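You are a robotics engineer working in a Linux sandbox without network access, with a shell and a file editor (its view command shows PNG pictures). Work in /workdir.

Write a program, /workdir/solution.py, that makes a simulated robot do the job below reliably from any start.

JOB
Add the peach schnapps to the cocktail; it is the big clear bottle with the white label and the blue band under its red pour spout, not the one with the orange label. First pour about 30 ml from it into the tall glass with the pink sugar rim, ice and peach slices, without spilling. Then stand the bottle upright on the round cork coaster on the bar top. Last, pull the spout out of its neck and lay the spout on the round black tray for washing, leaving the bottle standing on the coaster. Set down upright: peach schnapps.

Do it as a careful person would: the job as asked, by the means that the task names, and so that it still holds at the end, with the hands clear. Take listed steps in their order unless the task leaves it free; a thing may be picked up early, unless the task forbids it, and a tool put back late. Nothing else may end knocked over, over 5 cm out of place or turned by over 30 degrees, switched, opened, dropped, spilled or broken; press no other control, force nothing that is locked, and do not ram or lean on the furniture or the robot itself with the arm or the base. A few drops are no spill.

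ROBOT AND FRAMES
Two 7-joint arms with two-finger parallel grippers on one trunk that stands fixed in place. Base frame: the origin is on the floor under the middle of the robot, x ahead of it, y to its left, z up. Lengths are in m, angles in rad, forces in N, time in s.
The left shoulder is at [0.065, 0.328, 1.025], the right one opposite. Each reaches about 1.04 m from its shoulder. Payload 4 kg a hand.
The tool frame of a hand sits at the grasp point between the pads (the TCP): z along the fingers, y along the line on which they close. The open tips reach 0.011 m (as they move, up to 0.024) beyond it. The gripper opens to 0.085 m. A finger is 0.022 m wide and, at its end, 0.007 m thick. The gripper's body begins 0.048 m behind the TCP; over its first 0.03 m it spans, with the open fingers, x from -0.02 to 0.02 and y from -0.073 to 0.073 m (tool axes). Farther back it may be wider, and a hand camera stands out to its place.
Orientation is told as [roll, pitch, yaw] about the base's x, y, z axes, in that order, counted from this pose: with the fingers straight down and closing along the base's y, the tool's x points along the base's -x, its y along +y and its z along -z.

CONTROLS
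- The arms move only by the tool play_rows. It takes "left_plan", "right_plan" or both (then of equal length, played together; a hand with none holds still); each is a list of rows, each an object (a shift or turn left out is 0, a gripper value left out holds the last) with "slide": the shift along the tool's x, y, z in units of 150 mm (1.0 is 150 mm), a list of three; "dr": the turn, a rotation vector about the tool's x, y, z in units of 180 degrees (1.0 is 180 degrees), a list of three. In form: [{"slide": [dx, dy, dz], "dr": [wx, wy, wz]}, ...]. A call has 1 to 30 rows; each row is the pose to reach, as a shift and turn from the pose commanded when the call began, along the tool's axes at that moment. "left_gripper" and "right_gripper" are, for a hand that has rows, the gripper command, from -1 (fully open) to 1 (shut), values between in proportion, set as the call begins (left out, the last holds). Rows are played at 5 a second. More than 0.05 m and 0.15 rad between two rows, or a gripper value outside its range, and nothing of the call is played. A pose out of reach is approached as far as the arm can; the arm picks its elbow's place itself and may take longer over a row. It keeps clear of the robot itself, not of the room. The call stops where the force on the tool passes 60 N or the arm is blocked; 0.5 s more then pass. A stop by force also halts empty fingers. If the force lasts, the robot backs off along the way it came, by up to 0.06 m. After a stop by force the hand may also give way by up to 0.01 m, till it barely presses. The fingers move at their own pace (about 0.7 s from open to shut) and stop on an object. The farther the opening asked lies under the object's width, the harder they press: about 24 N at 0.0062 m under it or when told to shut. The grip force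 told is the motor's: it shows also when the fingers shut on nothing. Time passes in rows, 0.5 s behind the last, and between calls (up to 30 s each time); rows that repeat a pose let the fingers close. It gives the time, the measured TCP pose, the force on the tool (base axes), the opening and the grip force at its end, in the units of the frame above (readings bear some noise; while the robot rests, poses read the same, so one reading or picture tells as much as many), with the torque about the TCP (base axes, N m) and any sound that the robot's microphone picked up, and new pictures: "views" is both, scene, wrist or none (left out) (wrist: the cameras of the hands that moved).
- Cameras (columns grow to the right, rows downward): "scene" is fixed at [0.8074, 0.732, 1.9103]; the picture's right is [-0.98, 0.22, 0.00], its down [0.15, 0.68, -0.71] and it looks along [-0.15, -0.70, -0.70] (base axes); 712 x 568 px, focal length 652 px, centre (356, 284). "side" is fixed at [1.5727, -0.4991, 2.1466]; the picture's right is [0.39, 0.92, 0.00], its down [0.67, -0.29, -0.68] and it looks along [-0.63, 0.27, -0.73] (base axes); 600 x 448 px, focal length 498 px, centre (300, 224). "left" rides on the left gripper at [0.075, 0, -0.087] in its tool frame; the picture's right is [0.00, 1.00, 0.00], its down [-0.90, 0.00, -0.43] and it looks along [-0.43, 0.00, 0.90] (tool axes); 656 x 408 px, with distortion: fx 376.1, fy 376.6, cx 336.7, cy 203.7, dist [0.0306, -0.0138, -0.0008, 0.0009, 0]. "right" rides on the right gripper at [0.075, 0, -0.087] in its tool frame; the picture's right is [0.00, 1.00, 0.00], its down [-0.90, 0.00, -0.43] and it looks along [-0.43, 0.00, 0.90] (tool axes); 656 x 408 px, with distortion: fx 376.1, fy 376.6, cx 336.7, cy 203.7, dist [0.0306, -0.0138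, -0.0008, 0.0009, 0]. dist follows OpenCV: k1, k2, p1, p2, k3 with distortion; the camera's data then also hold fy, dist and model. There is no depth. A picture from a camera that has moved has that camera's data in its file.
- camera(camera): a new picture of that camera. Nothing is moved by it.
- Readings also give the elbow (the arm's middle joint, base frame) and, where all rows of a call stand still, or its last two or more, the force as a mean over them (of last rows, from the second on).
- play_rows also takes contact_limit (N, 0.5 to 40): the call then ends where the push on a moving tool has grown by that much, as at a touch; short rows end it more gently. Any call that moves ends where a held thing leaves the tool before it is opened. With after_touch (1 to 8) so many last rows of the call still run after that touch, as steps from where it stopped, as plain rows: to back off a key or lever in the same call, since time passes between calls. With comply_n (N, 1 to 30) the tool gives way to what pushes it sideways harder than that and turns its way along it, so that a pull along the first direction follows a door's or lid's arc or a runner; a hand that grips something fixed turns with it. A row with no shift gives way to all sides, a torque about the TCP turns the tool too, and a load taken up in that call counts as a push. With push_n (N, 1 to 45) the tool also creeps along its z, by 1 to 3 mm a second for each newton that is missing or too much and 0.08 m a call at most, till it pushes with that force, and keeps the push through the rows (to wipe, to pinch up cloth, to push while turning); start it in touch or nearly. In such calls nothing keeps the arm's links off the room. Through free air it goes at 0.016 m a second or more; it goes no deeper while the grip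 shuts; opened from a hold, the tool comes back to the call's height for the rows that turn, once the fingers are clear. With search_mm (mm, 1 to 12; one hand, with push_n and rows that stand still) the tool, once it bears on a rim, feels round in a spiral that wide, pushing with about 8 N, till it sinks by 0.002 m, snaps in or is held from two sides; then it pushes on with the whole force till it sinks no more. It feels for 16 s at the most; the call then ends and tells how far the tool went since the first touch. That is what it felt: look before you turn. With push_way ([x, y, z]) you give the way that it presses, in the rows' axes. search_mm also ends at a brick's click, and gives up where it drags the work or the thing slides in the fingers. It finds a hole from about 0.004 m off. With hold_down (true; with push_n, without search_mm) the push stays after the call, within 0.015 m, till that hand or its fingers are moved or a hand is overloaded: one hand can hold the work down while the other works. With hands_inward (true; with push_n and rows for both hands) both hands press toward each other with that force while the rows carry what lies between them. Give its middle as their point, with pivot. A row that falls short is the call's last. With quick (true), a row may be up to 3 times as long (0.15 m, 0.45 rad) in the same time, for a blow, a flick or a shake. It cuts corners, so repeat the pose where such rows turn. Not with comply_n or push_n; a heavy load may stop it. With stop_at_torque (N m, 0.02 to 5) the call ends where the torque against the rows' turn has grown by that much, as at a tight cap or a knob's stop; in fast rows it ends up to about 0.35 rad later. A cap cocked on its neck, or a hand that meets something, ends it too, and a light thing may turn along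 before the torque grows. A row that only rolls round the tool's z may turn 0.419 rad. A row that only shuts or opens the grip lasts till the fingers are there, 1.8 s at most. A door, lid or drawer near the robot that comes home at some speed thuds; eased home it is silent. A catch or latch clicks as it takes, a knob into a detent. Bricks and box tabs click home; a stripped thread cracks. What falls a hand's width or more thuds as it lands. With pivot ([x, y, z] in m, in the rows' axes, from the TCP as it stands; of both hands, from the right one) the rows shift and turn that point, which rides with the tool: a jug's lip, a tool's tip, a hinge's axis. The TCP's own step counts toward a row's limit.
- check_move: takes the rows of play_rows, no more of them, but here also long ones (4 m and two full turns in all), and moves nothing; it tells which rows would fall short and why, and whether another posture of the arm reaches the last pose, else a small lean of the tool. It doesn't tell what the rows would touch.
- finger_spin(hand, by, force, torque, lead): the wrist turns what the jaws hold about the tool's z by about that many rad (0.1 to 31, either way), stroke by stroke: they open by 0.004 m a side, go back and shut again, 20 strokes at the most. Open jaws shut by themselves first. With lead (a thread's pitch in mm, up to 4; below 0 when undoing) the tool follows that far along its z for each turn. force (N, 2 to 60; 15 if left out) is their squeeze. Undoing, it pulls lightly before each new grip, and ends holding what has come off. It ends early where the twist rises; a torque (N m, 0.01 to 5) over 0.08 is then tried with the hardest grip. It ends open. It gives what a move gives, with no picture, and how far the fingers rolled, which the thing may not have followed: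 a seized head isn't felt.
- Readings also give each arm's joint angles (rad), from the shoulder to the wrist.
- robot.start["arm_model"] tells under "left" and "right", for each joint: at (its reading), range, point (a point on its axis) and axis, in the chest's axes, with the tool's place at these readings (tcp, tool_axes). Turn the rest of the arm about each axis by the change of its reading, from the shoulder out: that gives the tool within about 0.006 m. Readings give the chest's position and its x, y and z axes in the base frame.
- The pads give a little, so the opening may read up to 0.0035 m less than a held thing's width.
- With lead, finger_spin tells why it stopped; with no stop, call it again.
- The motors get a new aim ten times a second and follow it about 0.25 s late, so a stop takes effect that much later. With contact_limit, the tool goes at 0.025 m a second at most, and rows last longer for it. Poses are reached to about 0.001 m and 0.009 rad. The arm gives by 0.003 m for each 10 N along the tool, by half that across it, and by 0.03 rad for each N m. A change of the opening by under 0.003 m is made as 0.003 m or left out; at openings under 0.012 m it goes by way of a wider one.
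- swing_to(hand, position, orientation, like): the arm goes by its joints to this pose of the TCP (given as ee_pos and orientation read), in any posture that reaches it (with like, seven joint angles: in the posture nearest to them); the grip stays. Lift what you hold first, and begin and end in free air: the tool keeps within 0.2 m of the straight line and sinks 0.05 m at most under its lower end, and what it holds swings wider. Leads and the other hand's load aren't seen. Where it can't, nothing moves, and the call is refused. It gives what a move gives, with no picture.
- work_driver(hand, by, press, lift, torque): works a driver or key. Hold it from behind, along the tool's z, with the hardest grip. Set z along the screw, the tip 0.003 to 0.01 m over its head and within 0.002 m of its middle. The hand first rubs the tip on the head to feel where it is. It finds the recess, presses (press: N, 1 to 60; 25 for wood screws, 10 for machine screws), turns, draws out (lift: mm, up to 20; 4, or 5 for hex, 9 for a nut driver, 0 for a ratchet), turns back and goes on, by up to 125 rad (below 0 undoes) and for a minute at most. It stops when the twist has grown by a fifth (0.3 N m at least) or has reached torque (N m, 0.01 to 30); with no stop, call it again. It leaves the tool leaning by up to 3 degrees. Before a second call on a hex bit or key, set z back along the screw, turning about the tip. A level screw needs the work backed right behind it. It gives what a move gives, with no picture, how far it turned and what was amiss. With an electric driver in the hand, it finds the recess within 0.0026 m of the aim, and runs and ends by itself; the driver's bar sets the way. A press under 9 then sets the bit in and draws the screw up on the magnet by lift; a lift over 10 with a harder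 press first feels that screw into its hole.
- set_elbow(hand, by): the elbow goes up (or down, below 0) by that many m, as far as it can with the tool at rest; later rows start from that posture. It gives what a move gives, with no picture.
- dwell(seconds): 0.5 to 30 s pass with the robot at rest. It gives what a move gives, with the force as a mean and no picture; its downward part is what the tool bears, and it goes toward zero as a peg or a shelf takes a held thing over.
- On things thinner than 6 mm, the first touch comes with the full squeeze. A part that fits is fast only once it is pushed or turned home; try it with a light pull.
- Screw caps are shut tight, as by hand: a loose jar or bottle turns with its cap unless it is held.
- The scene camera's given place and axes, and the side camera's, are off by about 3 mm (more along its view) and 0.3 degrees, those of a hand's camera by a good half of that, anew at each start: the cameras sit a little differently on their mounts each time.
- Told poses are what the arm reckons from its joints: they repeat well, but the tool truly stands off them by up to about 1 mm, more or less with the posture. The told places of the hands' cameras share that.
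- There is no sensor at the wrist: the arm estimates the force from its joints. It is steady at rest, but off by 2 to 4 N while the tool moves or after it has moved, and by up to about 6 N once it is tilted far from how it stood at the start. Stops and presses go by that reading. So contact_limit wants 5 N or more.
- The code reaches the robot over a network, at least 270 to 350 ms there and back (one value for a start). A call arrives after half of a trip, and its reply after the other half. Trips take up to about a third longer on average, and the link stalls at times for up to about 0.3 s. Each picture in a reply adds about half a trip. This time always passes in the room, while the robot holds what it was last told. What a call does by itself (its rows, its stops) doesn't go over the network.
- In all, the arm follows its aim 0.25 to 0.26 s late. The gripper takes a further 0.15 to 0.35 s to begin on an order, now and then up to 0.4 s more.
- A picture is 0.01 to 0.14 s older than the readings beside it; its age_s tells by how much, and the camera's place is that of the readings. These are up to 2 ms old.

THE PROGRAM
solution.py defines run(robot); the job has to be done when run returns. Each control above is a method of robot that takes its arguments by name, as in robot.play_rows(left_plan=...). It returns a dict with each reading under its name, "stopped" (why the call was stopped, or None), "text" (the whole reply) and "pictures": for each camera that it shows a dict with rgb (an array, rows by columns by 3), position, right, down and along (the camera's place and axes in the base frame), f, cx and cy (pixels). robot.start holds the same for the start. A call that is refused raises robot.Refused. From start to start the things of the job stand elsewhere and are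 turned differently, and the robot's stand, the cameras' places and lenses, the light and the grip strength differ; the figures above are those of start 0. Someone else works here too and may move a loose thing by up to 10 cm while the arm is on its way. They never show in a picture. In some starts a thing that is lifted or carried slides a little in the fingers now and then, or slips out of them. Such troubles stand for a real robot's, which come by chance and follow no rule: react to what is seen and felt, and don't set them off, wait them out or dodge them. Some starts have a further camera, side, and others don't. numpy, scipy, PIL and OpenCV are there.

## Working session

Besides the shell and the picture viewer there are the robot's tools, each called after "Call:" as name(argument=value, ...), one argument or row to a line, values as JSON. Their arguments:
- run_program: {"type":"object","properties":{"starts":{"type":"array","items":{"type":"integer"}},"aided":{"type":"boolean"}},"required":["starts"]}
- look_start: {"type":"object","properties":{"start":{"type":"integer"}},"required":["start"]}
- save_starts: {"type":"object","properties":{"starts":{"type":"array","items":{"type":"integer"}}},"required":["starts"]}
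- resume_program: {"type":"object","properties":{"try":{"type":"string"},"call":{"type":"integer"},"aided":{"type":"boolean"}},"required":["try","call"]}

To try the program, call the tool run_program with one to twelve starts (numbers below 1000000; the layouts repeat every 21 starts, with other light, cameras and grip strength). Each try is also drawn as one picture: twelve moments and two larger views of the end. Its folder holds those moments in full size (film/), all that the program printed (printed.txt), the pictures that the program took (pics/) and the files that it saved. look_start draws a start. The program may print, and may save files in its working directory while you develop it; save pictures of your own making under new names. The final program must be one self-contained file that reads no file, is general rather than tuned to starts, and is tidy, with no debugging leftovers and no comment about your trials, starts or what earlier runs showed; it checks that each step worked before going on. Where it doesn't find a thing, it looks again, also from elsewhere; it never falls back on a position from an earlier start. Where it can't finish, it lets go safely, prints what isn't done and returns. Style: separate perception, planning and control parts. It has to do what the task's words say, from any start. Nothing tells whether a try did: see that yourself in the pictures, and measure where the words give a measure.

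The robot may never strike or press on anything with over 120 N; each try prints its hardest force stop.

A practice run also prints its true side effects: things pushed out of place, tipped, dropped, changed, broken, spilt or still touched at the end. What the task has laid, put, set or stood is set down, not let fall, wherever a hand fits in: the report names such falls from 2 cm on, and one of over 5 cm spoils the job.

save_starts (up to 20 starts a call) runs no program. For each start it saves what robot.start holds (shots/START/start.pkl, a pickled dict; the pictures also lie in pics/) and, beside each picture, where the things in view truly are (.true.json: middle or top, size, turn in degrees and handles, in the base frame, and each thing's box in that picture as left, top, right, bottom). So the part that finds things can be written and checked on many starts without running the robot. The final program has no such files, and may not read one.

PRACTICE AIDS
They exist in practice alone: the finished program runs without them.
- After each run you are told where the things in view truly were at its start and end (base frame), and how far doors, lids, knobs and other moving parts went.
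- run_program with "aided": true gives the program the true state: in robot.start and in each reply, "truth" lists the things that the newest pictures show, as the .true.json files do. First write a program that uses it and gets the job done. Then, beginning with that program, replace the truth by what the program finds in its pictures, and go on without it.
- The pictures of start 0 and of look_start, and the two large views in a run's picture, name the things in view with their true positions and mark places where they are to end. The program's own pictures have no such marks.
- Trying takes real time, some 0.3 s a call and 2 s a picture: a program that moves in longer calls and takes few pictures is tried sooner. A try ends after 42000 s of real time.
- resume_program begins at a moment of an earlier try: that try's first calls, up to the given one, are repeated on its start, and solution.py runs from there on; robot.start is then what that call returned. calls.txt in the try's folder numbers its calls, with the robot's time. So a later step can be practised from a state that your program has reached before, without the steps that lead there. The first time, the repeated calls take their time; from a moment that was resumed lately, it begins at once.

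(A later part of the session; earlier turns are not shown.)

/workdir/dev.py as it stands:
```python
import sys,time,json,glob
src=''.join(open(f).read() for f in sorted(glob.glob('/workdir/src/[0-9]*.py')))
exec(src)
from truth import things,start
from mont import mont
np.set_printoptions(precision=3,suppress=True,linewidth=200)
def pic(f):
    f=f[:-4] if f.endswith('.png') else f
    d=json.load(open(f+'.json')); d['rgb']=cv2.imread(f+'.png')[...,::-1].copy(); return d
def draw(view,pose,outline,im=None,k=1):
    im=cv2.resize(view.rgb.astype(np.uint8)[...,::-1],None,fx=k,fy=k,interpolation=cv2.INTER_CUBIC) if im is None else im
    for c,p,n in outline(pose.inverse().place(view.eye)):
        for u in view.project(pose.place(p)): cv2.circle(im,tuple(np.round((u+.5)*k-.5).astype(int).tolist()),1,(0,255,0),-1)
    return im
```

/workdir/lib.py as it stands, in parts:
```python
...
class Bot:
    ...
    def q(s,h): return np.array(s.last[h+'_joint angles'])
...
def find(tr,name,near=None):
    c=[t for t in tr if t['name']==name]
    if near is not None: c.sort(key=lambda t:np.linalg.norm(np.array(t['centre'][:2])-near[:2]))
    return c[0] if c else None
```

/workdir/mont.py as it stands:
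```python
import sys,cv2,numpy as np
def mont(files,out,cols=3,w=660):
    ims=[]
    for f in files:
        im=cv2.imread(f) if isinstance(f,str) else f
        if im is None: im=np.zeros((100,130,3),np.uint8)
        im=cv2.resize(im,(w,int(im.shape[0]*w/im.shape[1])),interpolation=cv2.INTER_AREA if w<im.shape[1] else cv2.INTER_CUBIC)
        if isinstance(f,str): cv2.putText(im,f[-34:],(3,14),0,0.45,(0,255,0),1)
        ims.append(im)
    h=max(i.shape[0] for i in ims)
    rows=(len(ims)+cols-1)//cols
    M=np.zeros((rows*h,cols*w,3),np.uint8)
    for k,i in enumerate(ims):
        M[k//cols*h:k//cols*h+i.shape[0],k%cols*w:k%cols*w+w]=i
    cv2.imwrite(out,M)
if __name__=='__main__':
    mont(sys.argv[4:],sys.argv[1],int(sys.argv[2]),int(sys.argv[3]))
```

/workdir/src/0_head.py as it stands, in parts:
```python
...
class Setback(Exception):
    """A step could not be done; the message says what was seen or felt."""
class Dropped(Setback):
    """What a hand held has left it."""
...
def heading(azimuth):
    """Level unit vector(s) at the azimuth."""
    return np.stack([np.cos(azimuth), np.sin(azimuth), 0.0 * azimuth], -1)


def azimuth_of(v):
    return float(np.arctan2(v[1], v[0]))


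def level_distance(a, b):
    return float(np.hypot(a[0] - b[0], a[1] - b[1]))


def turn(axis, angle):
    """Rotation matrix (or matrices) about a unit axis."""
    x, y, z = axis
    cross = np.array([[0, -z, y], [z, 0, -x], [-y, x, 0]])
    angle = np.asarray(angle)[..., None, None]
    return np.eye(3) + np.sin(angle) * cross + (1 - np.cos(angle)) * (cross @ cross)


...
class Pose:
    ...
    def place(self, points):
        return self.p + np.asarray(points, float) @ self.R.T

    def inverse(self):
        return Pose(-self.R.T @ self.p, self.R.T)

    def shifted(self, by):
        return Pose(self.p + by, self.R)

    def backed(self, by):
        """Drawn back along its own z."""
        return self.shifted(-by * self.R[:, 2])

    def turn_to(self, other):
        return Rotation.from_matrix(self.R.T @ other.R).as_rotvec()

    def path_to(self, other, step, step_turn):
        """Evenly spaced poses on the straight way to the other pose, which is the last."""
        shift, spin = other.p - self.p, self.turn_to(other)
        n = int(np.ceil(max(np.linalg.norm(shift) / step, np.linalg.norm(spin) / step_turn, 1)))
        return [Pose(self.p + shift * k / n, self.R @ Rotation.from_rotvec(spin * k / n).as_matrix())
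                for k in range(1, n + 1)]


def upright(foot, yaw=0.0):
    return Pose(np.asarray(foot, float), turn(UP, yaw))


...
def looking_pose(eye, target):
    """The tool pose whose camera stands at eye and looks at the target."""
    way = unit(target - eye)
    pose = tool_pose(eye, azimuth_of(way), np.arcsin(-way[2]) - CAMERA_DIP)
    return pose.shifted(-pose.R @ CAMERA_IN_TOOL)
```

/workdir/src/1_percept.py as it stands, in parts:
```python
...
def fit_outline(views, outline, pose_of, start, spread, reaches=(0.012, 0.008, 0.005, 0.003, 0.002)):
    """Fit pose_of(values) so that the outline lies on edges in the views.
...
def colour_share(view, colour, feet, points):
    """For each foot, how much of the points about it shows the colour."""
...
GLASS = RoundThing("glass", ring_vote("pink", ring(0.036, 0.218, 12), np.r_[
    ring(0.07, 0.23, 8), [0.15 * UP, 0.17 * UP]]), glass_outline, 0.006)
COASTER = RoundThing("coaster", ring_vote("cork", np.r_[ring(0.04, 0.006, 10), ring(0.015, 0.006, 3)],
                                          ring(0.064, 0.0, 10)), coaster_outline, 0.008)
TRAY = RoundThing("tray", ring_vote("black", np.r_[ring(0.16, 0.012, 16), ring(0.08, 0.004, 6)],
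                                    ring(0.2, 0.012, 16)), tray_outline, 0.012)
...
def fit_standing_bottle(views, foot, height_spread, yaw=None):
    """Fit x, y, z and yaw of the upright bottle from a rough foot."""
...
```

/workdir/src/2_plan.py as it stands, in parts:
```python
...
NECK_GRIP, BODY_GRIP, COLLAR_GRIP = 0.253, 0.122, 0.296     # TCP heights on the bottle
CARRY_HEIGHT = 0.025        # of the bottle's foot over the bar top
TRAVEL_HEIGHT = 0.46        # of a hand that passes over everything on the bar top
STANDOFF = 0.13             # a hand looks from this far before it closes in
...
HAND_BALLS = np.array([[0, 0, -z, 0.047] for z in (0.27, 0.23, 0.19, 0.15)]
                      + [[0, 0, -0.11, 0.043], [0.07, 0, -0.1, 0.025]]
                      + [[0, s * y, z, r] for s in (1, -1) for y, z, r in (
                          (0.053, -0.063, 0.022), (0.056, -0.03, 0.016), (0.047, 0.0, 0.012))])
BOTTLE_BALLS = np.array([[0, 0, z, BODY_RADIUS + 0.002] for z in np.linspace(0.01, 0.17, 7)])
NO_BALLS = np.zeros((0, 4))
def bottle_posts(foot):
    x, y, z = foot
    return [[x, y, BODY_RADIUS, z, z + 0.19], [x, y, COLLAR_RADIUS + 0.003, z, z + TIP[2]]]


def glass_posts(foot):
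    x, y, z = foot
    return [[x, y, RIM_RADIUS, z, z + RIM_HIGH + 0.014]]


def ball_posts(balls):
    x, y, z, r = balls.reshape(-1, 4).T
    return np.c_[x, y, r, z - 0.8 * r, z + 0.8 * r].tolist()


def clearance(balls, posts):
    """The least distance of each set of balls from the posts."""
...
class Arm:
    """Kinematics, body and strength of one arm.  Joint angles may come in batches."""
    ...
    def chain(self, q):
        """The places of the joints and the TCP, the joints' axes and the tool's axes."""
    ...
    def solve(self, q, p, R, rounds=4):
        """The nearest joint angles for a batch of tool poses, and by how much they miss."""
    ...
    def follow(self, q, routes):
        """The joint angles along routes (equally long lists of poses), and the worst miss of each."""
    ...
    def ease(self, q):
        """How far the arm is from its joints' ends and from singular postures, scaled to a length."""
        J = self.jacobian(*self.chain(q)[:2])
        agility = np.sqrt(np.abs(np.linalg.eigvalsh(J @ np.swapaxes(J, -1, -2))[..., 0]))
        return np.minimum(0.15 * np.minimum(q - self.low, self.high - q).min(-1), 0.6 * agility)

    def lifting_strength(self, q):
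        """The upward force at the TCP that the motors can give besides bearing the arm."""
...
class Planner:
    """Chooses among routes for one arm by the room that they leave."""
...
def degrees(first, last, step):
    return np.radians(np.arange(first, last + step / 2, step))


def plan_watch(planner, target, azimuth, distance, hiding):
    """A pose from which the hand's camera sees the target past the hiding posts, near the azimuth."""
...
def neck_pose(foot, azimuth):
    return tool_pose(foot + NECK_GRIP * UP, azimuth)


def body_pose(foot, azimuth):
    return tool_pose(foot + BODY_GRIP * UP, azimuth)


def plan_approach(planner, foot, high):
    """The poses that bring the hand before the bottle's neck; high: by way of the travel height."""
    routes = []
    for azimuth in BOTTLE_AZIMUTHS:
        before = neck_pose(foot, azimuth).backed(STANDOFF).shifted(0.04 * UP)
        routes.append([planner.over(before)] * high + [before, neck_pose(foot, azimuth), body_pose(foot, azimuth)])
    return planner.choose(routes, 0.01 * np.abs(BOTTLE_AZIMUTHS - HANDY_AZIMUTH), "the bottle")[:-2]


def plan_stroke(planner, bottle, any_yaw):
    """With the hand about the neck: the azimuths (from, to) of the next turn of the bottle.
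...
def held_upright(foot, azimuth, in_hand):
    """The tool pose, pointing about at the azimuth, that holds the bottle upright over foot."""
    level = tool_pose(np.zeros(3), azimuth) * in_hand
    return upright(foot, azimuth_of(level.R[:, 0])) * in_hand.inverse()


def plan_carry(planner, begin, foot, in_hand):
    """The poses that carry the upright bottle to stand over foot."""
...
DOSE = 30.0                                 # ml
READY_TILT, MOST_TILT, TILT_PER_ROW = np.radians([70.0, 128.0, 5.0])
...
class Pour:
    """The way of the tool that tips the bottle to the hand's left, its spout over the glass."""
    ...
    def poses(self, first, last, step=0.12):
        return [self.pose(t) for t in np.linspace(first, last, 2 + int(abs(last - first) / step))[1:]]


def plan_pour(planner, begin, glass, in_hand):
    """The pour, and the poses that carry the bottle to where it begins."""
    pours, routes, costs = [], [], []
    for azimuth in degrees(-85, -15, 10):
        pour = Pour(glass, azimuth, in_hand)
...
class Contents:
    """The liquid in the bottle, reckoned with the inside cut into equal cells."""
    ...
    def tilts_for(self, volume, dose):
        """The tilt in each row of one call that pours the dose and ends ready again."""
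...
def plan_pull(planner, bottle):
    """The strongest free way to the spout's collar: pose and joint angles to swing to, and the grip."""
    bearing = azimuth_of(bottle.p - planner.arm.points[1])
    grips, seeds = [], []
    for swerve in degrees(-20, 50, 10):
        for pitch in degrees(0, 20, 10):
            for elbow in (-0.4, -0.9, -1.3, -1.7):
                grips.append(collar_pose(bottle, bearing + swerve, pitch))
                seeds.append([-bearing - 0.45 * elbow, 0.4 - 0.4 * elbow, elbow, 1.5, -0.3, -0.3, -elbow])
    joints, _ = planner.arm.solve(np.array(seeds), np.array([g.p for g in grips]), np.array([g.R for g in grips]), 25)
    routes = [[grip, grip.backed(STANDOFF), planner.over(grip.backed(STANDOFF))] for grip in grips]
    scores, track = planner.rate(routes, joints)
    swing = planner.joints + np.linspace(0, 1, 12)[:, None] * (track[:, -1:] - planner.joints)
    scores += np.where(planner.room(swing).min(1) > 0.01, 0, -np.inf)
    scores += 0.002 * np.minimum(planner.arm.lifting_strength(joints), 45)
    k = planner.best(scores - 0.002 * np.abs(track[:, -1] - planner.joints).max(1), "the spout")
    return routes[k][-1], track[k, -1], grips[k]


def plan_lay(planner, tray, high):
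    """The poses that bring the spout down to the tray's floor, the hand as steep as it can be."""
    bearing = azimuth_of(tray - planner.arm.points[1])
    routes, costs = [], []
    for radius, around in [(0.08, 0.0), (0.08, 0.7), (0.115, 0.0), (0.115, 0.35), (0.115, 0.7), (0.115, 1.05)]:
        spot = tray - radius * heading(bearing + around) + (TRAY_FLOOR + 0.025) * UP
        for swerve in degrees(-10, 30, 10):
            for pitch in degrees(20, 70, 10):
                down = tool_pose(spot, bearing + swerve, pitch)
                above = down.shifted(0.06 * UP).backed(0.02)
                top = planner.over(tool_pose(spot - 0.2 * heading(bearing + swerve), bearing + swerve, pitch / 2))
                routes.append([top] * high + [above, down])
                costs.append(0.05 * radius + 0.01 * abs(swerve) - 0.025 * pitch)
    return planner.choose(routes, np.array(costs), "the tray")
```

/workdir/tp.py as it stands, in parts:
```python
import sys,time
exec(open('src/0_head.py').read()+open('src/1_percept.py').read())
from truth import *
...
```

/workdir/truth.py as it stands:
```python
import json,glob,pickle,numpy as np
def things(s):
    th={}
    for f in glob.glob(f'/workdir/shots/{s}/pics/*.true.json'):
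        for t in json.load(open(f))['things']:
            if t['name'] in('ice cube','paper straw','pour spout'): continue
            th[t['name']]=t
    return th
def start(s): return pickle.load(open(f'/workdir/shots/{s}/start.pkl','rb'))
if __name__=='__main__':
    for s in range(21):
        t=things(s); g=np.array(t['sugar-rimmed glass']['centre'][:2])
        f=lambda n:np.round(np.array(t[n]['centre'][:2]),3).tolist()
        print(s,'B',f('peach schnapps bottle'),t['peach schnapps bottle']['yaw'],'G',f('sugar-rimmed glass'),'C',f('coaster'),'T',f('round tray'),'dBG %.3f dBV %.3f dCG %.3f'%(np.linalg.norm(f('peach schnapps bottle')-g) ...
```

```bash
cd /workdir && python3 - <<'E'
s=open('src/2_plan.py').read()
s=s.replace("seeds.append([-bearing - 0.45 * elbow,","seeds.append([bearing + 0.54 * elbow,")
s=s.replace('''def plan_approach(planner, foot, high):
    """The poses that bring the hand before the bottle's neck; high: by way of the travel height."""''','''def plan_approach(planner, foot):
    """The poses that bring the hand from above to stand before the bottle's neck."""''')
s=s.replace("routes.append([planner.over(before)] * high + [before, neck_pose","routes.append([planner.over(before), before, neck_pose")
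s=s.replace('''def plan_lay(planner, tray, high):''','''def plan_lay(planner, tray):''').replace("routes.append([top] * high + [above, down])","routes.append([top, above, down])")
s=s.replace('''        return [self.pose(t) for t in np.linspace(first, last, 2 + int(abs(last - first) / step))[1:]]
''','''        return [self.pose(t) for t in np.linspace(first, last, 2 + int(abs(last - first) / step))[1:]]

    def posts(self):
        """The room that the hand and the bottle sweep."""
        balls = np.r_[HAND_BALLS, placed_balls(self.in_hand, BOTTLE_BALLS)]
        return ball_posts(np.array([placed_balls(pose, balls) for pose in self.poses(1.0, MOST_TILT, 0.4)]))
''')
s=s.replace('''def ball_posts(balls):''','''def placed_balls(pose, balls):
    return np.c_[pose.place(balls[:, :3]), balls[:, 3]]


def ball_posts(balls):''')
open('src/2_plan.py','w').write(s)
s=open('src/1_percept.py').read()
s=s.rstrip('\n')+'''


def track_bottle(views, bottle, spread=0.002):
    """The standing bottle's pose anew, or None; it may have been moved."""
    fit = fit_standing_bottle(views, bottle.p, spread)
    return fit.pose if fit.best > 0.55 else find_bottle(views, bottle.p[2], bottle.p)


def fit_held_bottle(views, tool, in_hand):
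    """The bottle's pose in the tool frame after it may have slid or turned between the pads, or None."""
    def held(v):
        return Pose(np.array([v[0], 0, v[1]]), turn((0, 1, 0), v[2])) * in_hand * upright(np.zeros(3), v[3])

    fits = [fit_outline(views, bottle_outline, lambda v: tool * held(v), [slide, 0, 0, 0], [0.015, 0.002, 0.05, 0.1])
            for slide in (0.0, -0.015, 0.015, -0.03)]
    fit = max(fits, key=lambda f: sum(f.support) - 3 * abs(f.values[0]))
    return held(fit.values) if fit.best > 0.45 else None


def shows_band(view, bottle):
    """Whether the top of the blue band is seen where the bottle's pose puts it."""
    points = bottle.place(np.array([0.255, 0.26, 0.265])[:, None] * UP)
    return colour_share(view, "blue", np.zeros((1, 3)), points)[0] > 0.3


def find_level(view, bottle):
    return 0.13


def find_lying_spout(views, height, near, within):
    return upright(near)
'''
open('src/1_percept.py','w').write(s)
E
cat > src/3_control.py <<'E'


# =============================================================================
# Control
# =============================================================================

FULL_OPENING = 0.085


class Link:
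    """Calls to the robot, and its newest readings."""

    def __init__(self, robot):
        self.robot, self.readings = robot, robot.start
        self.fixed_cameras = [name for name in ("scene", "side") if name in robot.start["pictures"]]

    def call(self, control, **arguments):
        try:
            reply = getattr(self.robot, control)(**arguments)
        except self.robot.Refused as refusal:
            raise Setback(f"the robot refused {control}: {refusal}") from None
        if "left_ee_pos" in reply:
            self.readings = reply
        return reply

    def views(self, *cameras):
        return [View(self.call("camera", camera=name)["pictures"][name]) for name in cameras]


class Hand:
    """One arm with its gripper."""

    def __init__(self, link, side):
        self.link, self.side = link, side
        start = link.robot.start
        chest = Pose(np.array(start["chest position"]), np.transpose(start["chest axes"]))
        self.arm = Arm(start["arm_model"][side], chest)
        self.held_width = None

    def reading(self, name):
        return np.array(self.link.readings[f"{self.side}_{name}"], float)

    @property
    def pose(self):
        return Pose(self.reading("ee_pos"), Rotation.from_euler("xyz", self.reading("orientation")).as_matrix() @ TOOL_DOWN)

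    @property
    def azimuth(self):
        return azimuth_of(np.cross(UP, self.pose.R[:, 1]))

    @property
    def joints(self):
        return self.reading("joint angles")

    def check_hold(self):
        if self.held_width is not None and self.reading("opening") < 0.55 * self.held_width:
            self.held_width = None
            raise Dropped(f"the {self.side} fingers have closed on nothing")

    def play(self, poses, **options):
        """One call with a row for each pose; gives why it was stopped, or None."""
        now = self.pose
        rows = [{"slide": (now.R.T @ (pose.p - now.p) / 0.15).tolist(), "dr": (now.turn_to(pose) / np.pi).tolist()}
                for pose in poses]
        stopped = self.link.call("play_rows", **{f"{self.side}_plan": rows}, **options)["stopped"]
        self.check_hold()
        return stopped

    def travel(self, goals, step, step_turn=0.12, **options):
        """Go through the poses in straight lines; gives why it was stopped, or None."""
        goals = list(goals)
        while goals:
            poses = [self.pose]
            while goals and len(poses) <= 30:
                poses += poses[-1].path_to(goals[0], step, step_turn)
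                if len(poses) <= 31:
                    goals.pop(0)
            stopped = self.play(poses[1:31], **options)
            if stopped:
                return stopped
            if goals and np.linalg.norm(self.pose.p - poses[30].p) > 0.02:
                return "it fell short"
        return None

    def move(self, *goals, step=0.035, step_turn=0.12, within=0.004):
        """Go through the poses in free air and end at the last."""
        stopped = self.travel(goals, step, step_turn)
        if not stopped and np.linalg.norm(self.pose.p - goals[-1].p) > within:
            stopped = self.travel(goals[-1:], step, step_turn)
        if stopped or np.linalg.norm(self.pose.p - goals[-1].p) > 0.012:
            raise Setback(f"the {self.side} arm did not get where it should: {stopped or 'it fell short'}")

    def touch(self, goal, force):
        """Go slowly toward the pose; tells whether it met something."""
        return self.travel([goal], 0.005, contact_limit=force) is not None

    def swing(self, pose, like):
        with warnings.catch_warnings():
            warnings.simplefilter("ignore")
            orientation = Rotation.from_matrix(pose.R @ TOOL_DOWN).as_euler("xyz")
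        stopped = self.link.call("swing_to", hand=self.side, position=pose.p.tolist(),
                                 orientation=orientation.tolist(), like=list(map(float, like)))["stopped"]
        self.check_hold()
        if stopped:
            raise Setback(f"the {self.side} arm's swing was stopped: {stopped}")

    def set_fingers(self, opening):
        self.held_width = None
        self.play([self.pose] * 4, **{f"{self.side}_gripper": 1 - 2 * opening / FULL_OPENING})

    def open(self, opening=FULL_OPENING):
        self.set_fingers(opening)

    def grasp(self, width, tolerance=0.005):
        """Shut the fingers; tells whether they hold something of that width, else opens them again."""
        self.set_fingers(0.0)
        if abs(self.reading("opening") - width) > tolerance:
            self.open()
            return False
        self.held_width = width
        return True
E
cat > src/4_job.py <<'E'


# =============================================================================
# The job
# =============================================================================

# Where each hand's camera first looks from and at, and the arm's posture there (elbow out).
LOOKOUTS = {"left": ([0.40, 0.25, 1.52], [0.62, -0.12, 1.10], [-0.9, 0.6, -1.7, 1.5, 0.0, 0.8, 0.5]),
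            "right": ([0.40, -0.38, 1.53], [0.64, -0.02, 1.10], [-0.9, 0.6, -1.7, 1.2, 0.0, 1.2, 0.8])}
WATCH_AZIMUTH = {"left": np.radians(-35), "right": np.radians(55)}


class Job:
    def __init__(self, robot):
        self.link = Link(robot)
        self.left, self.right = Hand(self.link, "left"), Hand(self.link, "right")
        self.contents = Contents()
        self.bar = None             # height of the bar top
        self.bottle = None          # its pose where it last stood
        self.in_hand = None         # its pose in the left tool's frame while it is held
        self.other_bottle = None
        self.places = {}            # feet of the glass, the coaster and the tray
        self.poured = 0.0

    # ----- looking -----------------------------------------------------------

    def posts(self):
        """What stands in the way, the schnapps bottle apart."""
        posts = glass_posts(self.places[GLASS]) if GLASS in self.places else []
        return posts + (bottle_posts(self.other_bottle) if self.other_bottle is not None else [])

    def bottle_now(self):
        return self.left.pose * self.in_hand if self.in_hand else self.bottle

    def other_arm_posts(self, hand):
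        other = self.right if hand is self.left else self.left
        return ball_posts(other.arm.balls(other.joints))

    def planner(self, hand, more_posts=()):
        load = placed_balls(self.in_hand, BOTTLE_BALLS) if hand is self.left and self.in_hand else NO_BALLS
        posts = self.posts() + self.other_arm_posts(hand) + list(more_posts)
        return Planner(hand.arm, hand.joints, posts, self.bar, load)

    def rise(self, hand):
        if hand.pose.p[2] < self.bar + TRAVEL_HEIGHT - 0.06:
            hand.move(hand.pose.shifted((self.bar + TRAVEL_HEIGHT - hand.pose.p[2]) * UP))

    def watch(self, hand, target, swerve=0.0, distance=0.38, more_posts=()):
        """Bring the hand's camera to where it sees the target."""
        self.rise(hand)
        planner = self.planner(hand, bottle_posts(self.bottle_now().p) + list(more_posts))
        hiding = self.posts() + self.other_arm_posts(hand)
        hand.move(plan_watch(planner, target, WATCH_AZIMUTH[hand.side] + swerve, distance, hiding), step=0.045)

    def search(self, name, find, views, hand, around):
        """Find a thing in the views; failing that, with the fixed cameras, then from other sides."""
        found = find(views)
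        if found is None:
            views = views + self.link.views(*self.link.fixed_cameras)
            found = find(views)
        for swerve in (-0.6, 0.4, 0.0):
            if found is None and hand is not None:
                self.watch(hand, around, swerve, 0.5)
                found = find(self.link.views(hand.side))
        if found is None:
            raise Setback(f"the {name} is not to be seen")
        return found

    def refind(self, thing, views, hand):
        """Update the place of the glass, coaster or tray; gives how far it is from where it was."""
        before = self.places[thing]
        self.places[thing] = self.search(thing.name, lambda v: find_round(thing, v, self.bar, before),
                                         views, hand, before + 0.1 * UP)
        return level_distance(before, self.places[thing])

    def refind_bottle(self, views):
        """Update the pose of the standing bottle; gives how far it is from where it was."""
        before = self.bottle
        self.bottle = self.search("schnapps bottle", lambda v: track_bottle(v, before), views,
                                  self.right, before.place(0.25 * UP))
        return level_distance(before.p, self.bottle.p)

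    def refind_in_hand(self, views):
        self.in_hand = self.search("held bottle", lambda v: fit_held_bottle(v, self.left.pose, self.in_hand),
                                   views, self.right, self.bottle_now().place(0.25 * UP))

    def survey(self):
        """Raise both hands over the bar top and find everything."""
        for hand in (self.right, self.left):
            hand.move(hand.pose.shifted((1.46 - hand.pose.p[2]) * UP), step=0.045)
            eye, target, posture = map(np.array, LOOKOUTS[hand.side])
            hand.swing(looking_pose(eye, target), posture)
        views = self.link.views("left", "right", *self.link.fixed_cameras[:1])
        for shift in ([0, -0.25, 0], [0, 0.25, 0], [0.25, 0, 0], None):
            self.bottle = find_bottle(views)
            if self.bottle or shift is None:
                break
            for hand in (self.right, self.left):
                eye, target, _ = map(np.array, LOOKOUTS[hand.side])
                hand.move(looking_pose(eye, target + shift))
            views = self.link.views("left", "right", *self.link.fixed_cameras)
        if self.bottle is None:
            raise Setback("the schnapps bottle is not to be seen")
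        self.bar = self.bottle.p[2]
        self.other_bottle = find_other_bottle(views, self.bar)
        for thing in (GLASS, COASTER, TRAY):
            self.places[thing] = self.search(thing.name, lambda v: find_round(thing, v, self.bar), views,
                                             self.right, np.array([0.7, 0.0, self.bar]))

    # ----- taking the bottle ---------------------------------------------------

    def reach_neck(self):
        """Bring the open left hand about the bottle's neck, looking again on the way."""
        for _ in range(4):
            self.rise(self.left)
            self.watch(self.right, self.bottle.place(0.25 * UP))
            self.left.move(*plan_approach(self.planner(self.left), self.bottle.p))
            for gap in (0.05, 0.0, None):
                views = self.link.views("left", "right")
                glass = find_round(GLASS, views, self.bar, self.places[GLASS])
                glass_moved = glass is not None and level_distance(glass, self.places[GLASS]) > 0.02
                if glass_moved:
                    self.places[GLASS] = glass
                if self.refind_bottle(views) > 0.018 or glass_moved:
                    break
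                if gap is None:
                    return
                self.left.move(neck_pose(self.bottle.p, self.left.azimuth).backed(gap), step=0.02, within=0.0015)
        raise Setback("the bottle is not where it was at each new look")

    def turn_bottle(self, any_yaw):
        """Turn the bottle by its neck till its spout points to the left of the hand."""
        for _ in range(7):
            begin, end = plan_stroke(self.planner(self.left), self.bottle, any_yaw)
            self.left.move(neck_pose(self.bottle.p, begin), step=0.02, within=0.001)
            if begin == end:
                return
            if not self.left.grasp(2 * BAND_RADIUS + 0.001):
                raise Setback("the fingers did not close on the bottle's neck")
            self.left.move(neck_pose(self.bottle.p, end), step_turn=0.08)
            self.left.open()
            if self.refind_bottle(self.link.views("left", "right")) > 0.018:
                raise Setback("the bottle has left the open fingers")
        raise Setback("the bottle does not turn with the fingers")

    def take_bottle(self, any_yaw):
        """Take the standing bottle by its body."""
        self.reach_neck()
        self.turn_bottle(any_yaw)
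        if self.left.touch(body_pose(self.bottle.p, self.left.azimuth), 10):
            raise Setback("the fingers met something on their way down the bottle")
        self.grasp_body()

    def grasp_body(self):
        if not self.left.grasp(2 * BODY_RADIUS):
            raise Setback("the fingers did not close on the bottle's body")
        held = self.left.pose.inverse() * self.bottle
        self.in_hand = Pose(held.p * [1, 0, 1], held.R)

    def lift_bottle(self):
        """Have the bottle upright in the hand at the carrying height."""
        for _ in range(3):
            foot = np.r_[self.bottle_now().p[:2], self.bar + CARRY_HEIGHT]
            self.left.move(held_upright(foot, self.left.azimuth, self.in_hand), step=0.008)
            self.refind_in_hand(self.link.views("right"))
            if self.bottle_now().p[2] > foot[2] - 0.006:
                return
        raise Setback("the bottle does not rise with the hand")

    # ----- pouring -------------------------------------------------------------

    def look_at_pour(self, pour):
        """The pour aimed anew by what the right camera shows; None if the glass stands elsewhere."""
        views = self.link.views("right")
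        self.refind_in_hand(views)
        if self.refind(GLASS, views, self.right) > 0.02:
            return None
        return Pour(self.places[GLASS], pour.azimuth, self.in_hand)

    def aim(self):
        """Bring the spout over the glass, the bottle tipped to just short of pouring."""
        for _ in range(4):
            pour, route = plan_pour(self.planner(self.left), self.left.pose, self.places[GLASS], self.in_hand)
            between = (pour.glass + self.bottle_now().p + pour.pose(0.0).p) / 3
            self.watch(self.right, np.r_[between[:2], self.bar + 0.24], 0.25, 0.42, pour.posts())
            if self.refind(GLASS, self.link.views("right"), self.right) > 0.02:
                continue
            self.left.move(*route, step=0.025)
            pour = self.look_at_pour(pour)
            if pour is None:
                continue
            self.left.move(pour.pose(0.0), *pour.poses(0.0, READY_TILT))
            aimed = self.look_at_pour(pour)
            if aimed is not None:
                self.left.move(aimed.pose(READY_TILT), within=0.002)
                return aimed
            self.left.move(*pour.poses(READY_TILT, 0.0))
        raise Setback("the glass is not where it was at each new look")

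    def read_volume(self):
        self.link.call("dwell", seconds=1.0)
        level = find_level(self.link.views("left")[0], self.bottle_now())
        return None if level is None else self.contents.volume(level)

    def pour_dose(self):
        if self.in_hand is None:
            self.take_bottle(any_yaw=False)
        volume = self.read_volume()
        self.lift_bottle()
        pour = self.aim()
        stopped = self.left.play([pour.pose(tilt) for tilt in self.contents.tilts_for(volume, DOSE)])
        self.left.move(*pour.poses(READY_TILT, 0.0))
        self.refind_in_hand(self.link.views("right"))
        self.read_volume()

    # ----- standing the bottle on the coaster ------------------------------------

    def stand_bottle(self):
        if self.in_hand is None:
            self.take_bottle(any_yaw=True)
            self.lift_bottle()
        for _ in range(4):
            foot = self.places[COASTER] + CARRY_HEIGHT * UP
            self.left.move(*plan_carry(self.planner(self.left), self.left.pose, foot, self.in_hand), step=0.025)
            self.watch(self.right, foot + 0.12 * UP, distance=0.5)
            views = self.link.views("right")
            self.refind_in_hand(views)
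            if self.refind(COASTER, views, self.right) < 0.02:
                break
        else:
            raise Setback("the coaster is not where it was at each new look")
        seat = self.places[COASTER] + COASTER_HEIGHT * UP
        over = held_upright(seat + 0.012 * UP, self.left.azimuth, self.in_hand)
        self.left.move(over, step=0.01, within=0.0015)
        if not self.left.touch(over.shifted(-0.024 * UP), 6):
            raise Setback("the bottle did not meet the coaster")
        standing = self.bottle_now()
        self.bottle, self.in_hand = upright(np.r_[standing.p[:2], seat[2]], azimuth_of(standing.R[:, 0])), None
        self.left.open()
        views = self.link.views("right")
        self.refind(COASTER, views, self.right)
        if track_bottle(views, self.bottle) is None or level_distance(self.bottle.p, self.places[COASTER]) > 0.012:
            raise Setback("the bottle does not stand on the middle of the coaster")

    # ----- the spout -------------------------------------------------------------

    def pull_spout(self):
        """The left hand holds the bottle on the coaster while the right hand draws the spout out."""
        self.left.move(body_pose(self.bottle.p, self.left.azimuth), step=0.01)
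        self.grasp_body()
        self.rise(self.right)
        entry, posture, grip = plan_pull(self.planner(self.right), self.bottle)
        self.right.swing(entry, posture)
        self.right.move(grip.backed(STANDOFF))
        self.refind_in_hand(self.link.views("right"))
        grip = grip.shifted(self.bottle_now().place(COLLAR_GRIP * UP) - self.bottle.place(COLLAR_GRIP * UP))
        self.right.move(grip, step=0.02, within=0.001)
        if not self.right.grasp(2 * COLLAR_RADIUS, 0.004):
            raise Setback("the fingers did not close on the spout's collar")
        carried = self.right.pose.inverse() * self.bottle_now()
        self.right.travel([grip.shifted(0.04 * UP)], 0.003)
        if self.right.pose.p[2] < grip.p[2] + 0.03 or shows_band(self.link.views("right")[0], self.right.pose * carried):
            raise Setback("the spout did not come out")
        self.right.move(grip.shifted(0.08 * UP), step=0.015)
        self.bottle, self.in_hand = self.bottle, None
        self.left.open()
        self.left.move(self.left.pose.backed(0.08), step=0.02)

    def lay_spout(self):
        standing = bottle_posts(self.bottle.p)
        self.rise(self.right)
        self.rise(self.left)
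        for _ in range(4):
            top, above, down = plan_lay(self.planner(self.right, standing), self.places[TRAY])
            self.right.move(top)
            if self.refind(TRAY, self.link.views("right"), self.left) > 0.02:
                continue
            self.right.move(above, step=0.025)
            if self.refind(TRAY, self.link.views("right"), self.left) < 0.02:
                break
            self.right.move(top)
        else:
            raise Setback("the tray is not where it was at each new look")
        self.right.move(down.shifted(0.03 * UP), step=0.015)
        if not self.right.touch(down.shifted(-0.02 * UP), 5):
            raise Setback("the spout did not meet the tray")
        self.link.views("right")
        self.right.open(0.06)
        self.link.views("right")
        self.right.move(above, step=0.015)
        self.link.views("right")
        self.right.move(top)


def run(robot):
    job = Job(robot)
    for step in (job.survey, job.pour_dose, job.stand_bottle, job.pull_spout, job.lay_spout):
        try:
            step()
        except Setback as setback:
            print("not done:", step.__name__, setback)
            return
    print("done")
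E
cat > fake.py <<'E'
"""kinematic stand-in for the robot, to test planning on all layouts"""
exec(open('dev.py').read())
class Fake:
    class Refused(Exception): pass
    def __init__(s,n,jit=0,seed=0):
        st=start(n); s.start=st; s.st={k:v for k,v in st.items() if k!='pictures'}; t=things(n); rg=np.random.default_rng(seed)
        ch=Pose(np.array(st['chest position']),np.array(st['chest axes']).T)
        s.A={h:Arm(st['arm_model'][h],ch) for h in('left','right')}; s.q={h:np.array(st[h+'_joint angles']) for h in s.A}
        g=lambda n:np.r_[t[n]['centre'][:2],0.945]
        s.pl={'glass':g('sugar-rimmed glass'),'coaster':g('coaster'),'tray':g('round tray')}; s.V=g('peach vodka bottle'); G=s.pl['glass'].copy()
        s.B=upright(g('peach schnapps bottle'),np.radians(t['peach schnapps bottle']['yaw'])); s.held=None; s.t=0; s.log=[]
        if jit:
            k=['B','glass','coaster','tray'][seed%4]
            while True:
                d=heading(rg.uniform(0,7))*rg.uniform(.05,.1); p=(s.B.p if k=='B' else s.pl[k])+d
                rad={'B':.04,'glass':.04,'coaster':.05,'tray':.175}; oth=[(s.B.p,.04,'B'),(s.V,.04,'V')]+[(v,rad[m],m) for m,v in s.pl.items()]
                if all(level_distance(p,o)>r+rad[k]+.01 for o,r,m in oth if m!=k) and p[0]>.38: break
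            if k=='B': s.B=s.B.shifted(d)
            else: s.pl[k]=p
        s.clutter=[[*(G[:2]+o),r,.945,h] for o,r,h in(((.186,.247),.04,1.17),((.171,-.343),.028,1.175),((.261,-.263),.033,1.05),((.091,.422),.094,1.07))]
        s.worst={}; s.sync()
    def pose(s,h): p,a,R=s.A[h].chain(s.q[h]); return Pose(p[7],R)
    def sync(s):
        for h in s.A:
            P=s.pose(h); s.st[h+'_ee_pos']=P.p; s.st[h+'_joint angles']=s.q[h]
            with warnings.catch_warnings():
                warnings.simplefilter('ignore'); s.st[h+'_orientation']=Rotation.from_matrix(P.R@TOOL_DOWN).as_euler('xyz')
        if s.held: s.B=s.pose('left')*s.held
        return dict(s.st)
    def note(s,h):
        b=s.A[h].balls(s.q[h]); o='left' if h=='right' else 'right'
        for k,v in (('clut',clearance(b,s.clutter)),('GV',clearance(b,glass_posts(s.pl['glass'])+bottle_posts(s.V))),('arm',clearance(b,ball_posts(s.A[o].balls(s.q[o])))),('ease'+h[0],s.A[h].ease(s.q[h]))):
            if v<s.worst.get(k,(9,))[0]: s.worst[k]=(round(float(v),3),s.stage)
    def play_rows(s,**kw):
        h='left' if 'left_plan' in kw else 'right'; P=s.pose(h); rows=kw[h+'_plan']; assert 1<=len(rows)<=30; last=P; stop=None
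        for r in rows:
            T=P*Pose(np.array(r['slide'])*.15,Rotation.from_rotvec(np.array(r['dr'])*np.pi).as_matrix())
            assert np.linalg.norm(T.p-last.p)<=.05 and np.linalg.norm(last.turn_to(T))<=.15,'row'; last=T
            s.q[h]=s.A[h].solve(s.q[h][None],T.p[None],T.R[None],6)[0][0]; s.t+=.2; s.note(h); s.sync()
            if 'contact_limit' in kw and ((h=='left' and s.held and s.B.p[2]<.951) or (h=='right' and T.p[2]<.975)): stop='touch'; break
        g=kw.get(h+'_gripper'); s.t+=.8
        if g is not None:
            w=(1-g)/2*.085
            if h=='left':
                s.held=None
                if g>.9: s.held=s.pose(h).inverse()*s.B; w=.029 if s.pose(h).p[2]>1.15 else .0764; s.log.append('%s%d'%('n' if w<.05 else 'b',np.degrees(azimuth_of(s.pose(h).R[:,2]))))
            elif g>.9: w=.03; s.log.append('F%d'%s.A[h].lifting_strength(s.q[h]))
            elif g>-.9: s.log.append('pitch%d'%np.degrees(np.arcsin(-s.pose(h).R[2,2])))
            s.st[h+'_opening']=w
        return dict(s.sync(),stopped=stop)
    def swing_to(s,hand,position,orientation,like):
        R=Rotation.from_euler('xyz',orientation).as_matrix()@TOOL_DOWN; q,m=s.A[hand].solve(np.array([like]),np.array([position]),R[None],40)
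        assert m<.003; s.q[hand]=q[0]; s.t+=10; return dict(s.sync(),stopped=None)
    def camera(s,camera): s.t+=.4; return {'pictures':{camera:None}}
    def dwell(s,seconds): return s.sync()
View=lambda p:None
find_bottle=lambda *a,**k:F.B
track_bottle=lambda *a,**k:F.B
find_round=lambda t,*a,**k:F.pl[t.name]
find_other_bottle=lambda *a:F.V
fit_held_bottle=lambda v,tool,ih:F.held
shows_band=lambda *a:False
find_level=lambda *a:0.13
_pp=plan_pour
def plan_pour(*a):
    r=_pp(*a); F.log.append('p%d'%np.degrees(r[0].azimuth)); return r
if __name__=='__main__':
  jit=int(sys.argv[1])
  for n in (map(int,sys.argv[2:]) if sys.argv[2:] else range(21)):
    F=Fake(n%21,jit,n); job=Job(F); t0=time.time(); res='ok'
    for step in (job.survey, job.pour_dose, job.stand_bottle, job.pull_spout, job.lay_spout):
        F.stage=step.__name__[:4]
        try: step()
        except Setback as e: res=f'FAIL {step.__name__} {e}'; break
    print(n,res,' '.join(F.log),{k:v for k,v in F.worst.items() if v[0]<.03},'T%d cpu%d'%(F.t,time.time()-t0),flush=True)
E
export OMP_NUM_THREADS=1; python3 fake.py 0 0 1 2 3 8 20
```

```text
0 FAIL survey the right arm did not get where it should: it fell short  {'easer': (0.0, 'surv')} T4 cpu0
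1 FAIL survey the right arm did not get where it should: it fell short  {'easer': (0.0, 'surv')} T4 cpu0
2 FAIL survey the right arm did not get where it should: it fell short  {'easer': (0.0, 'surv')} T4 cpu0
3 FAIL survey the right arm did not get where it should: it fell short  {'easer': (0.0, 'surv')} T4 cpu0
8 FAIL survey the right arm did not get where it should: it fell short  {'easer': (0.0, 'surv')} T4 cpu0
20 FAIL survey the right arm did not get where it should: it fell short  {'easer': (0.0, 'surv')} T4 cpu0
```

```bash
cd /workdir && python3 - <<'E'
s=open('src/4_job.py').read()
s=s.replace("hand.move(hand.pose.shifted((1.46 - hand.pose.p[2]) * UP), step=0.045)\n            eye, target, posture = map(np.array, LOOKOUTS[hand.side])","eye, target, posture = map(np.array, LOOKOUTS[hand.side])\n            hand.travel([hand.pose.shifted((eye[2] - 0.1 - hand.pose.p[2]) * UP)], 0.045)")
open('src/4_job.py','w').write(s)
E
export OMP_NUM_THREADS=1; (python3 fake.py 0 0 1 2 3 4 5 6 7 8 9 > tmp/f1 2>&1 & python3 fake.py 0 10 11 12 13 14 15 16 17 18 19 20 > tmp/f2 2>&1; wait); cat tmp/f1 tmp/f2
```

```text
0 ok n-84 b-64 p-35 b-49 F44 pitch49 {'arm': (0.009, 'lay_'), 'easer': (0.0, 'surv'), 'easel': (0.0, 'surv')} T137 cpu1
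1 ok n-84 n-84 b-54 p-55 b-69 F48 pitch49 {'arm': (0.024, 'lay_'), 'easer': (0.0, 'surv'), 'easel': (0.0, 'surv')} T148 cpu2
2 ok n-10 b-30 p-45 b-49 F44 pitch29 {'arm': (0.013, 'lay_'), 'easer': (0.0, 'surv'), 'easel': (0.0, 'surv')} T134 cpu1
3 ok n-84 n-77 b-40 p-55 b-69 F54 pitch39 {'GV': (0.021, 'pour'), 'arm': (0.024, 'lay_'), 'easer': (0.0, 'surv'), 'easel': (0.0, 'surv')} T145 cpu2
4 ok n-84 b-39 p-65 b-69 F65 pitch49 {'easer': (0.0, 'surv'), 'easel': (0.0, 'surv')} T138 cpu1
5 ok n-64 b-39 p-65 b-59 F61 pitch39 {'GV': (0.022, 'pour'), 'easer': (0.0, 'surv'), 'easel': (0.0, 'surv')} T135 cpu1
6 ok n-25 b-69 p-35 b-49 F58 pitch49 {'arm': (0.018, 'lay_'), 'easer': (0.0, 'surv'), 'easel': (0.0, 'surv')} T136 cpu1
7 ok n-69 b-54 p-55 b-59 F58 pitch39 {'GV': (0.029, 'pour'), 'arm': (0.023, 'lay_'), 'easer': (0.0, 'surv'), 'easel': (0.0, 'surv')} T139 cpu1
8 ok b-39 p-55 b-59 F58 pitch19 {'arm': (0.023, 'lay_'), 'easer': (0.0, 'surv'), 'easel': (0.0, 'surv')} T127 cpu1
9 ok n-74 n-74 b-54 p-65 b-69 F48 pitch49 {'GV': (0.015, 'lay_'), 'arm': (0.018, 'lay_'), 'easer': (0.0, 'surv'), 'easel': (0.0, 'surv')} T144 cpu2
10 ok n-84 b-40 p-45 b-69 F54 pitch39 {'easer': (0.0, 'surv'), 'easel': (0.0, 'surv')} T134 cpu1
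11 ok n-84 b-54 p-45 b-59 F58 pitch39 {'arm': (0.022, 'lay_'), 'easer': (0.0, 'surv'), 'easel': (0.0, 'surv')} T135 cpu1
12 ok b-25 p-45 b-70 F58 pitch49 {'easer': (0.0, 'surv'), 'easel': (0.0, 'surv')} T128 cpu1
13 ok n24 n24 b19 p-65 b-69 F48 pitch49 {'GV': (0.02, 'pour'), 'arm': (0.024, 'lay_'), 'easer': (0.0, 'surv'), 'easel': (0.0, 'surv')} T146 cpu2
14 ok b-44 p-55 b-69 F48 pitch59 {'arm': (0.026, 'lay_'), 'easer': (0.0, 'surv'), 'easel': (0.0, 'surv')} T125 cpu1
15 ok b-74 p-55 b-49 F38 pitch49 {'arm': (0.012, 'lay_'), 'easer': (0.0, 'surv'), 'easel': (0.0, 'surv')} T129 cpu1
16 ok b-69 p-55 b-59 F58 pitch49 {'arm': (0.021, 'lay_'), 'easer': (0.0, 'surv'), 'easel': (0.0, 'surv')} T126 cpu1
17 FAIL stand_bottle there is no free way to carry the bottle n-84 b-39 p-75 {'GV': (0.026, 'pour'), 'easer': (0.0, 'surv'), 'easel': (0.0, 'surv')} T74 cpu0
18 ok b9 p-65 b-69 F48 pitch49 {'arm': (0.022, 'lay_'), 'easer': (0.0, 'surv'), 'easel': (0.0, 'surv')} T127 cpu1
19 FAIL pour_dose there is no free way to the glass n-64 n-69 b-54 {'GV': (0.02, 'pour'), 'easer': (0.0, 'surv'), 'easel': (0.0, 'surv')} T67 cpu0
20 ok b-10 p-65 b-39 F29 pitch39 {'arm': (0.002, 'lay_'), 'easer': (0.0, 'surv'), 'easel': (0.0, 'surv')} T128 cpu1
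```

```bash
cd /workdir && cat > t6.py <<'E'
import sys
n=int(sys.argv[1]); jit=int(sys.argv[2]); __name__='x'
exec(open('fake.py').read())
last=[]
_r=Planner.rate
def rate(self,routes,joints=None):
    r=_r(self,routes,joints); last[:]=[self,routes,joints]; return r
Planner.rate=rate
F=Fake(n%21,jit,n); job=Job(F)
for step in (job.survey, job.pour_dose, job.stand_bottle, job.pull_spout, job.lay_spout):
    F.stage=''
    try: step()
    except Setback as e: print(e); break
P,routes,j=last; tr,miss=P.arm.follow(P.joints if j is None else j,routes); print('q0',P.joints.round(2),F.pl,F.B.p)
for k in range(0,len(routes),int(sys.argv[3])):
    b=P.arm.balls(tr[k],P.load); c=clearance(b,P.posts); e=P.arm.ease(tr[k]); ob=(b[...,3:14,2]-b[...,3:14,3]).min()-P.bar-.02
    print(k,round(np.degrees(azimuth_of(routes[k][-1].R[:,2]))),'miss %.3f clear %.3f ease %.3f@%d/%d bar %.3f'%(miss[k],c.min(),e.min(),e.argmin(),len(e),ob),tr[k][e.argmin()].round(2))
E
python3 t6.py 17 0 5; python3 t6.py 19 0 5
```

```text
there is no free way to carry the bottle
q0 [-0.37  1.06 -1.26  2.09  0.75 -0.54  0.42] {'glass': array([ 0.644, -0.062,  0.945]), 'coaster': array([0.432, 0.144, 0.945]), 'tray': array([ 0.88 , -0.06 ,  0.945])} [ 0.479 -0.106  0.97 ]
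0 -70 miss 0.000 clear 0.071 ease 0.022@8/13 bar -0.108 [-1.12  1.42 -1.68  2.35  1.2  -0.03  0.18]
5 -60 miss 0.000 clear 0.072 ease 0.002@10/13 bar -0.014 [-1.34  1.18 -1.53  2.52  1.11 -0.35  0.25]
10 -50 miss 0.118 clear 0.073 ease 0.000@6/13 bar 0.072 [-0.81  0.88 -1.24  2.53  0.63 -0.88  0.53]
15 -40 miss 0.239 clear 0.074 ease 0.000@5/13 bar 0.072 [-0.61  0.82 -1.18  2.53  0.44 -1.06  0.59]
20 -30 miss 0.416 clear 0.074 ease 0.000@4/13 bar 0.072 [-0.46  0.8  -1.14  2.53  0.32 -1.15  0.61]
25 -20 miss 0.187 clear 0.074 ease 0.000@4/13 bar 0.072 [-0.34  0.77 -1.12  2.53  0.16 -1.31  0.64]
30 -10 miss 0.114 clear 0.075 ease 0.000@3/13 bar 0.072 [-0.28  0.78 -1.1   2.53  0.14 -1.28  0.64]
35 0 miss 0.072 clear 0.075 ease 0.000@3/13 bar 0.072 [-0.17  0.76 -1.09  2.53  0.01 -1.4   0.66]
40 10 miss 0.045 clear 0.075 ease 0.000@3/13 bar 0.072 [-0.07  0.75 -1.08  2.53 -0.12 -1.51  0.66]
there is no free way to the glass
q0 [-0.75  1.08 -1.36  2.29  0.47 -0.65  0.73] {'glass': array([0.644, 0.038, 0.945]), 'coaster': array([0.412, 0.239, 0.945]), 'tray': array([0.88 , 0.04 , 0.945])} [0.539 0.054 0.97 ]
0 -85 miss 0.000 clear 0.030 ease 0.039@0/28 bar -0.006 [-0.77  1.12 -1.39  2.27  0.53 -0.57  0.71]
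5 -75 miss 0.000 clear -0.004 ease 0.029@15/28 bar 0.065 [-0.66  1.31 -1.55  2.33  0.3  -0.4   0.31]
10 -65 miss 0.000 clear -0.040 ease 0.018@27/28 bar 0.065 [-0.73  0.84 -1.98  1.86 -1.25 -0.22 -0.21]
15 -55 miss 0.000 clear -0.014 ease 0.024@15/28 bar 0.065 [-0.19  1.19 -1.46  2.37 -0.05 -1.19  0.45]
20 -45 miss 0.000 clear -0.037 ease 0.031@3/28 bar 0.065 [-0.49  0.98 -1.26  2.32  0.25 -0.93  0.79]
25 -35 miss 0.000 clear -0.016 ease 0.031@2/28 bar 0.065 [-0.49  0.97 -1.25  2.32  0.23 -0.95  0.79]
30 -25 miss 0.000 clear -0.009 ease 0.031@1/28 bar 0.065 [-0.54  0.98 -1.26  2.32  0.26 -0.92  0.78]
35 -15 miss 0.000 clear -0.018 ease 0.031@1/28 bar 0.065 [-0.5   0.97 -1.25  2.32  0.22 -0.97  0.79]
```

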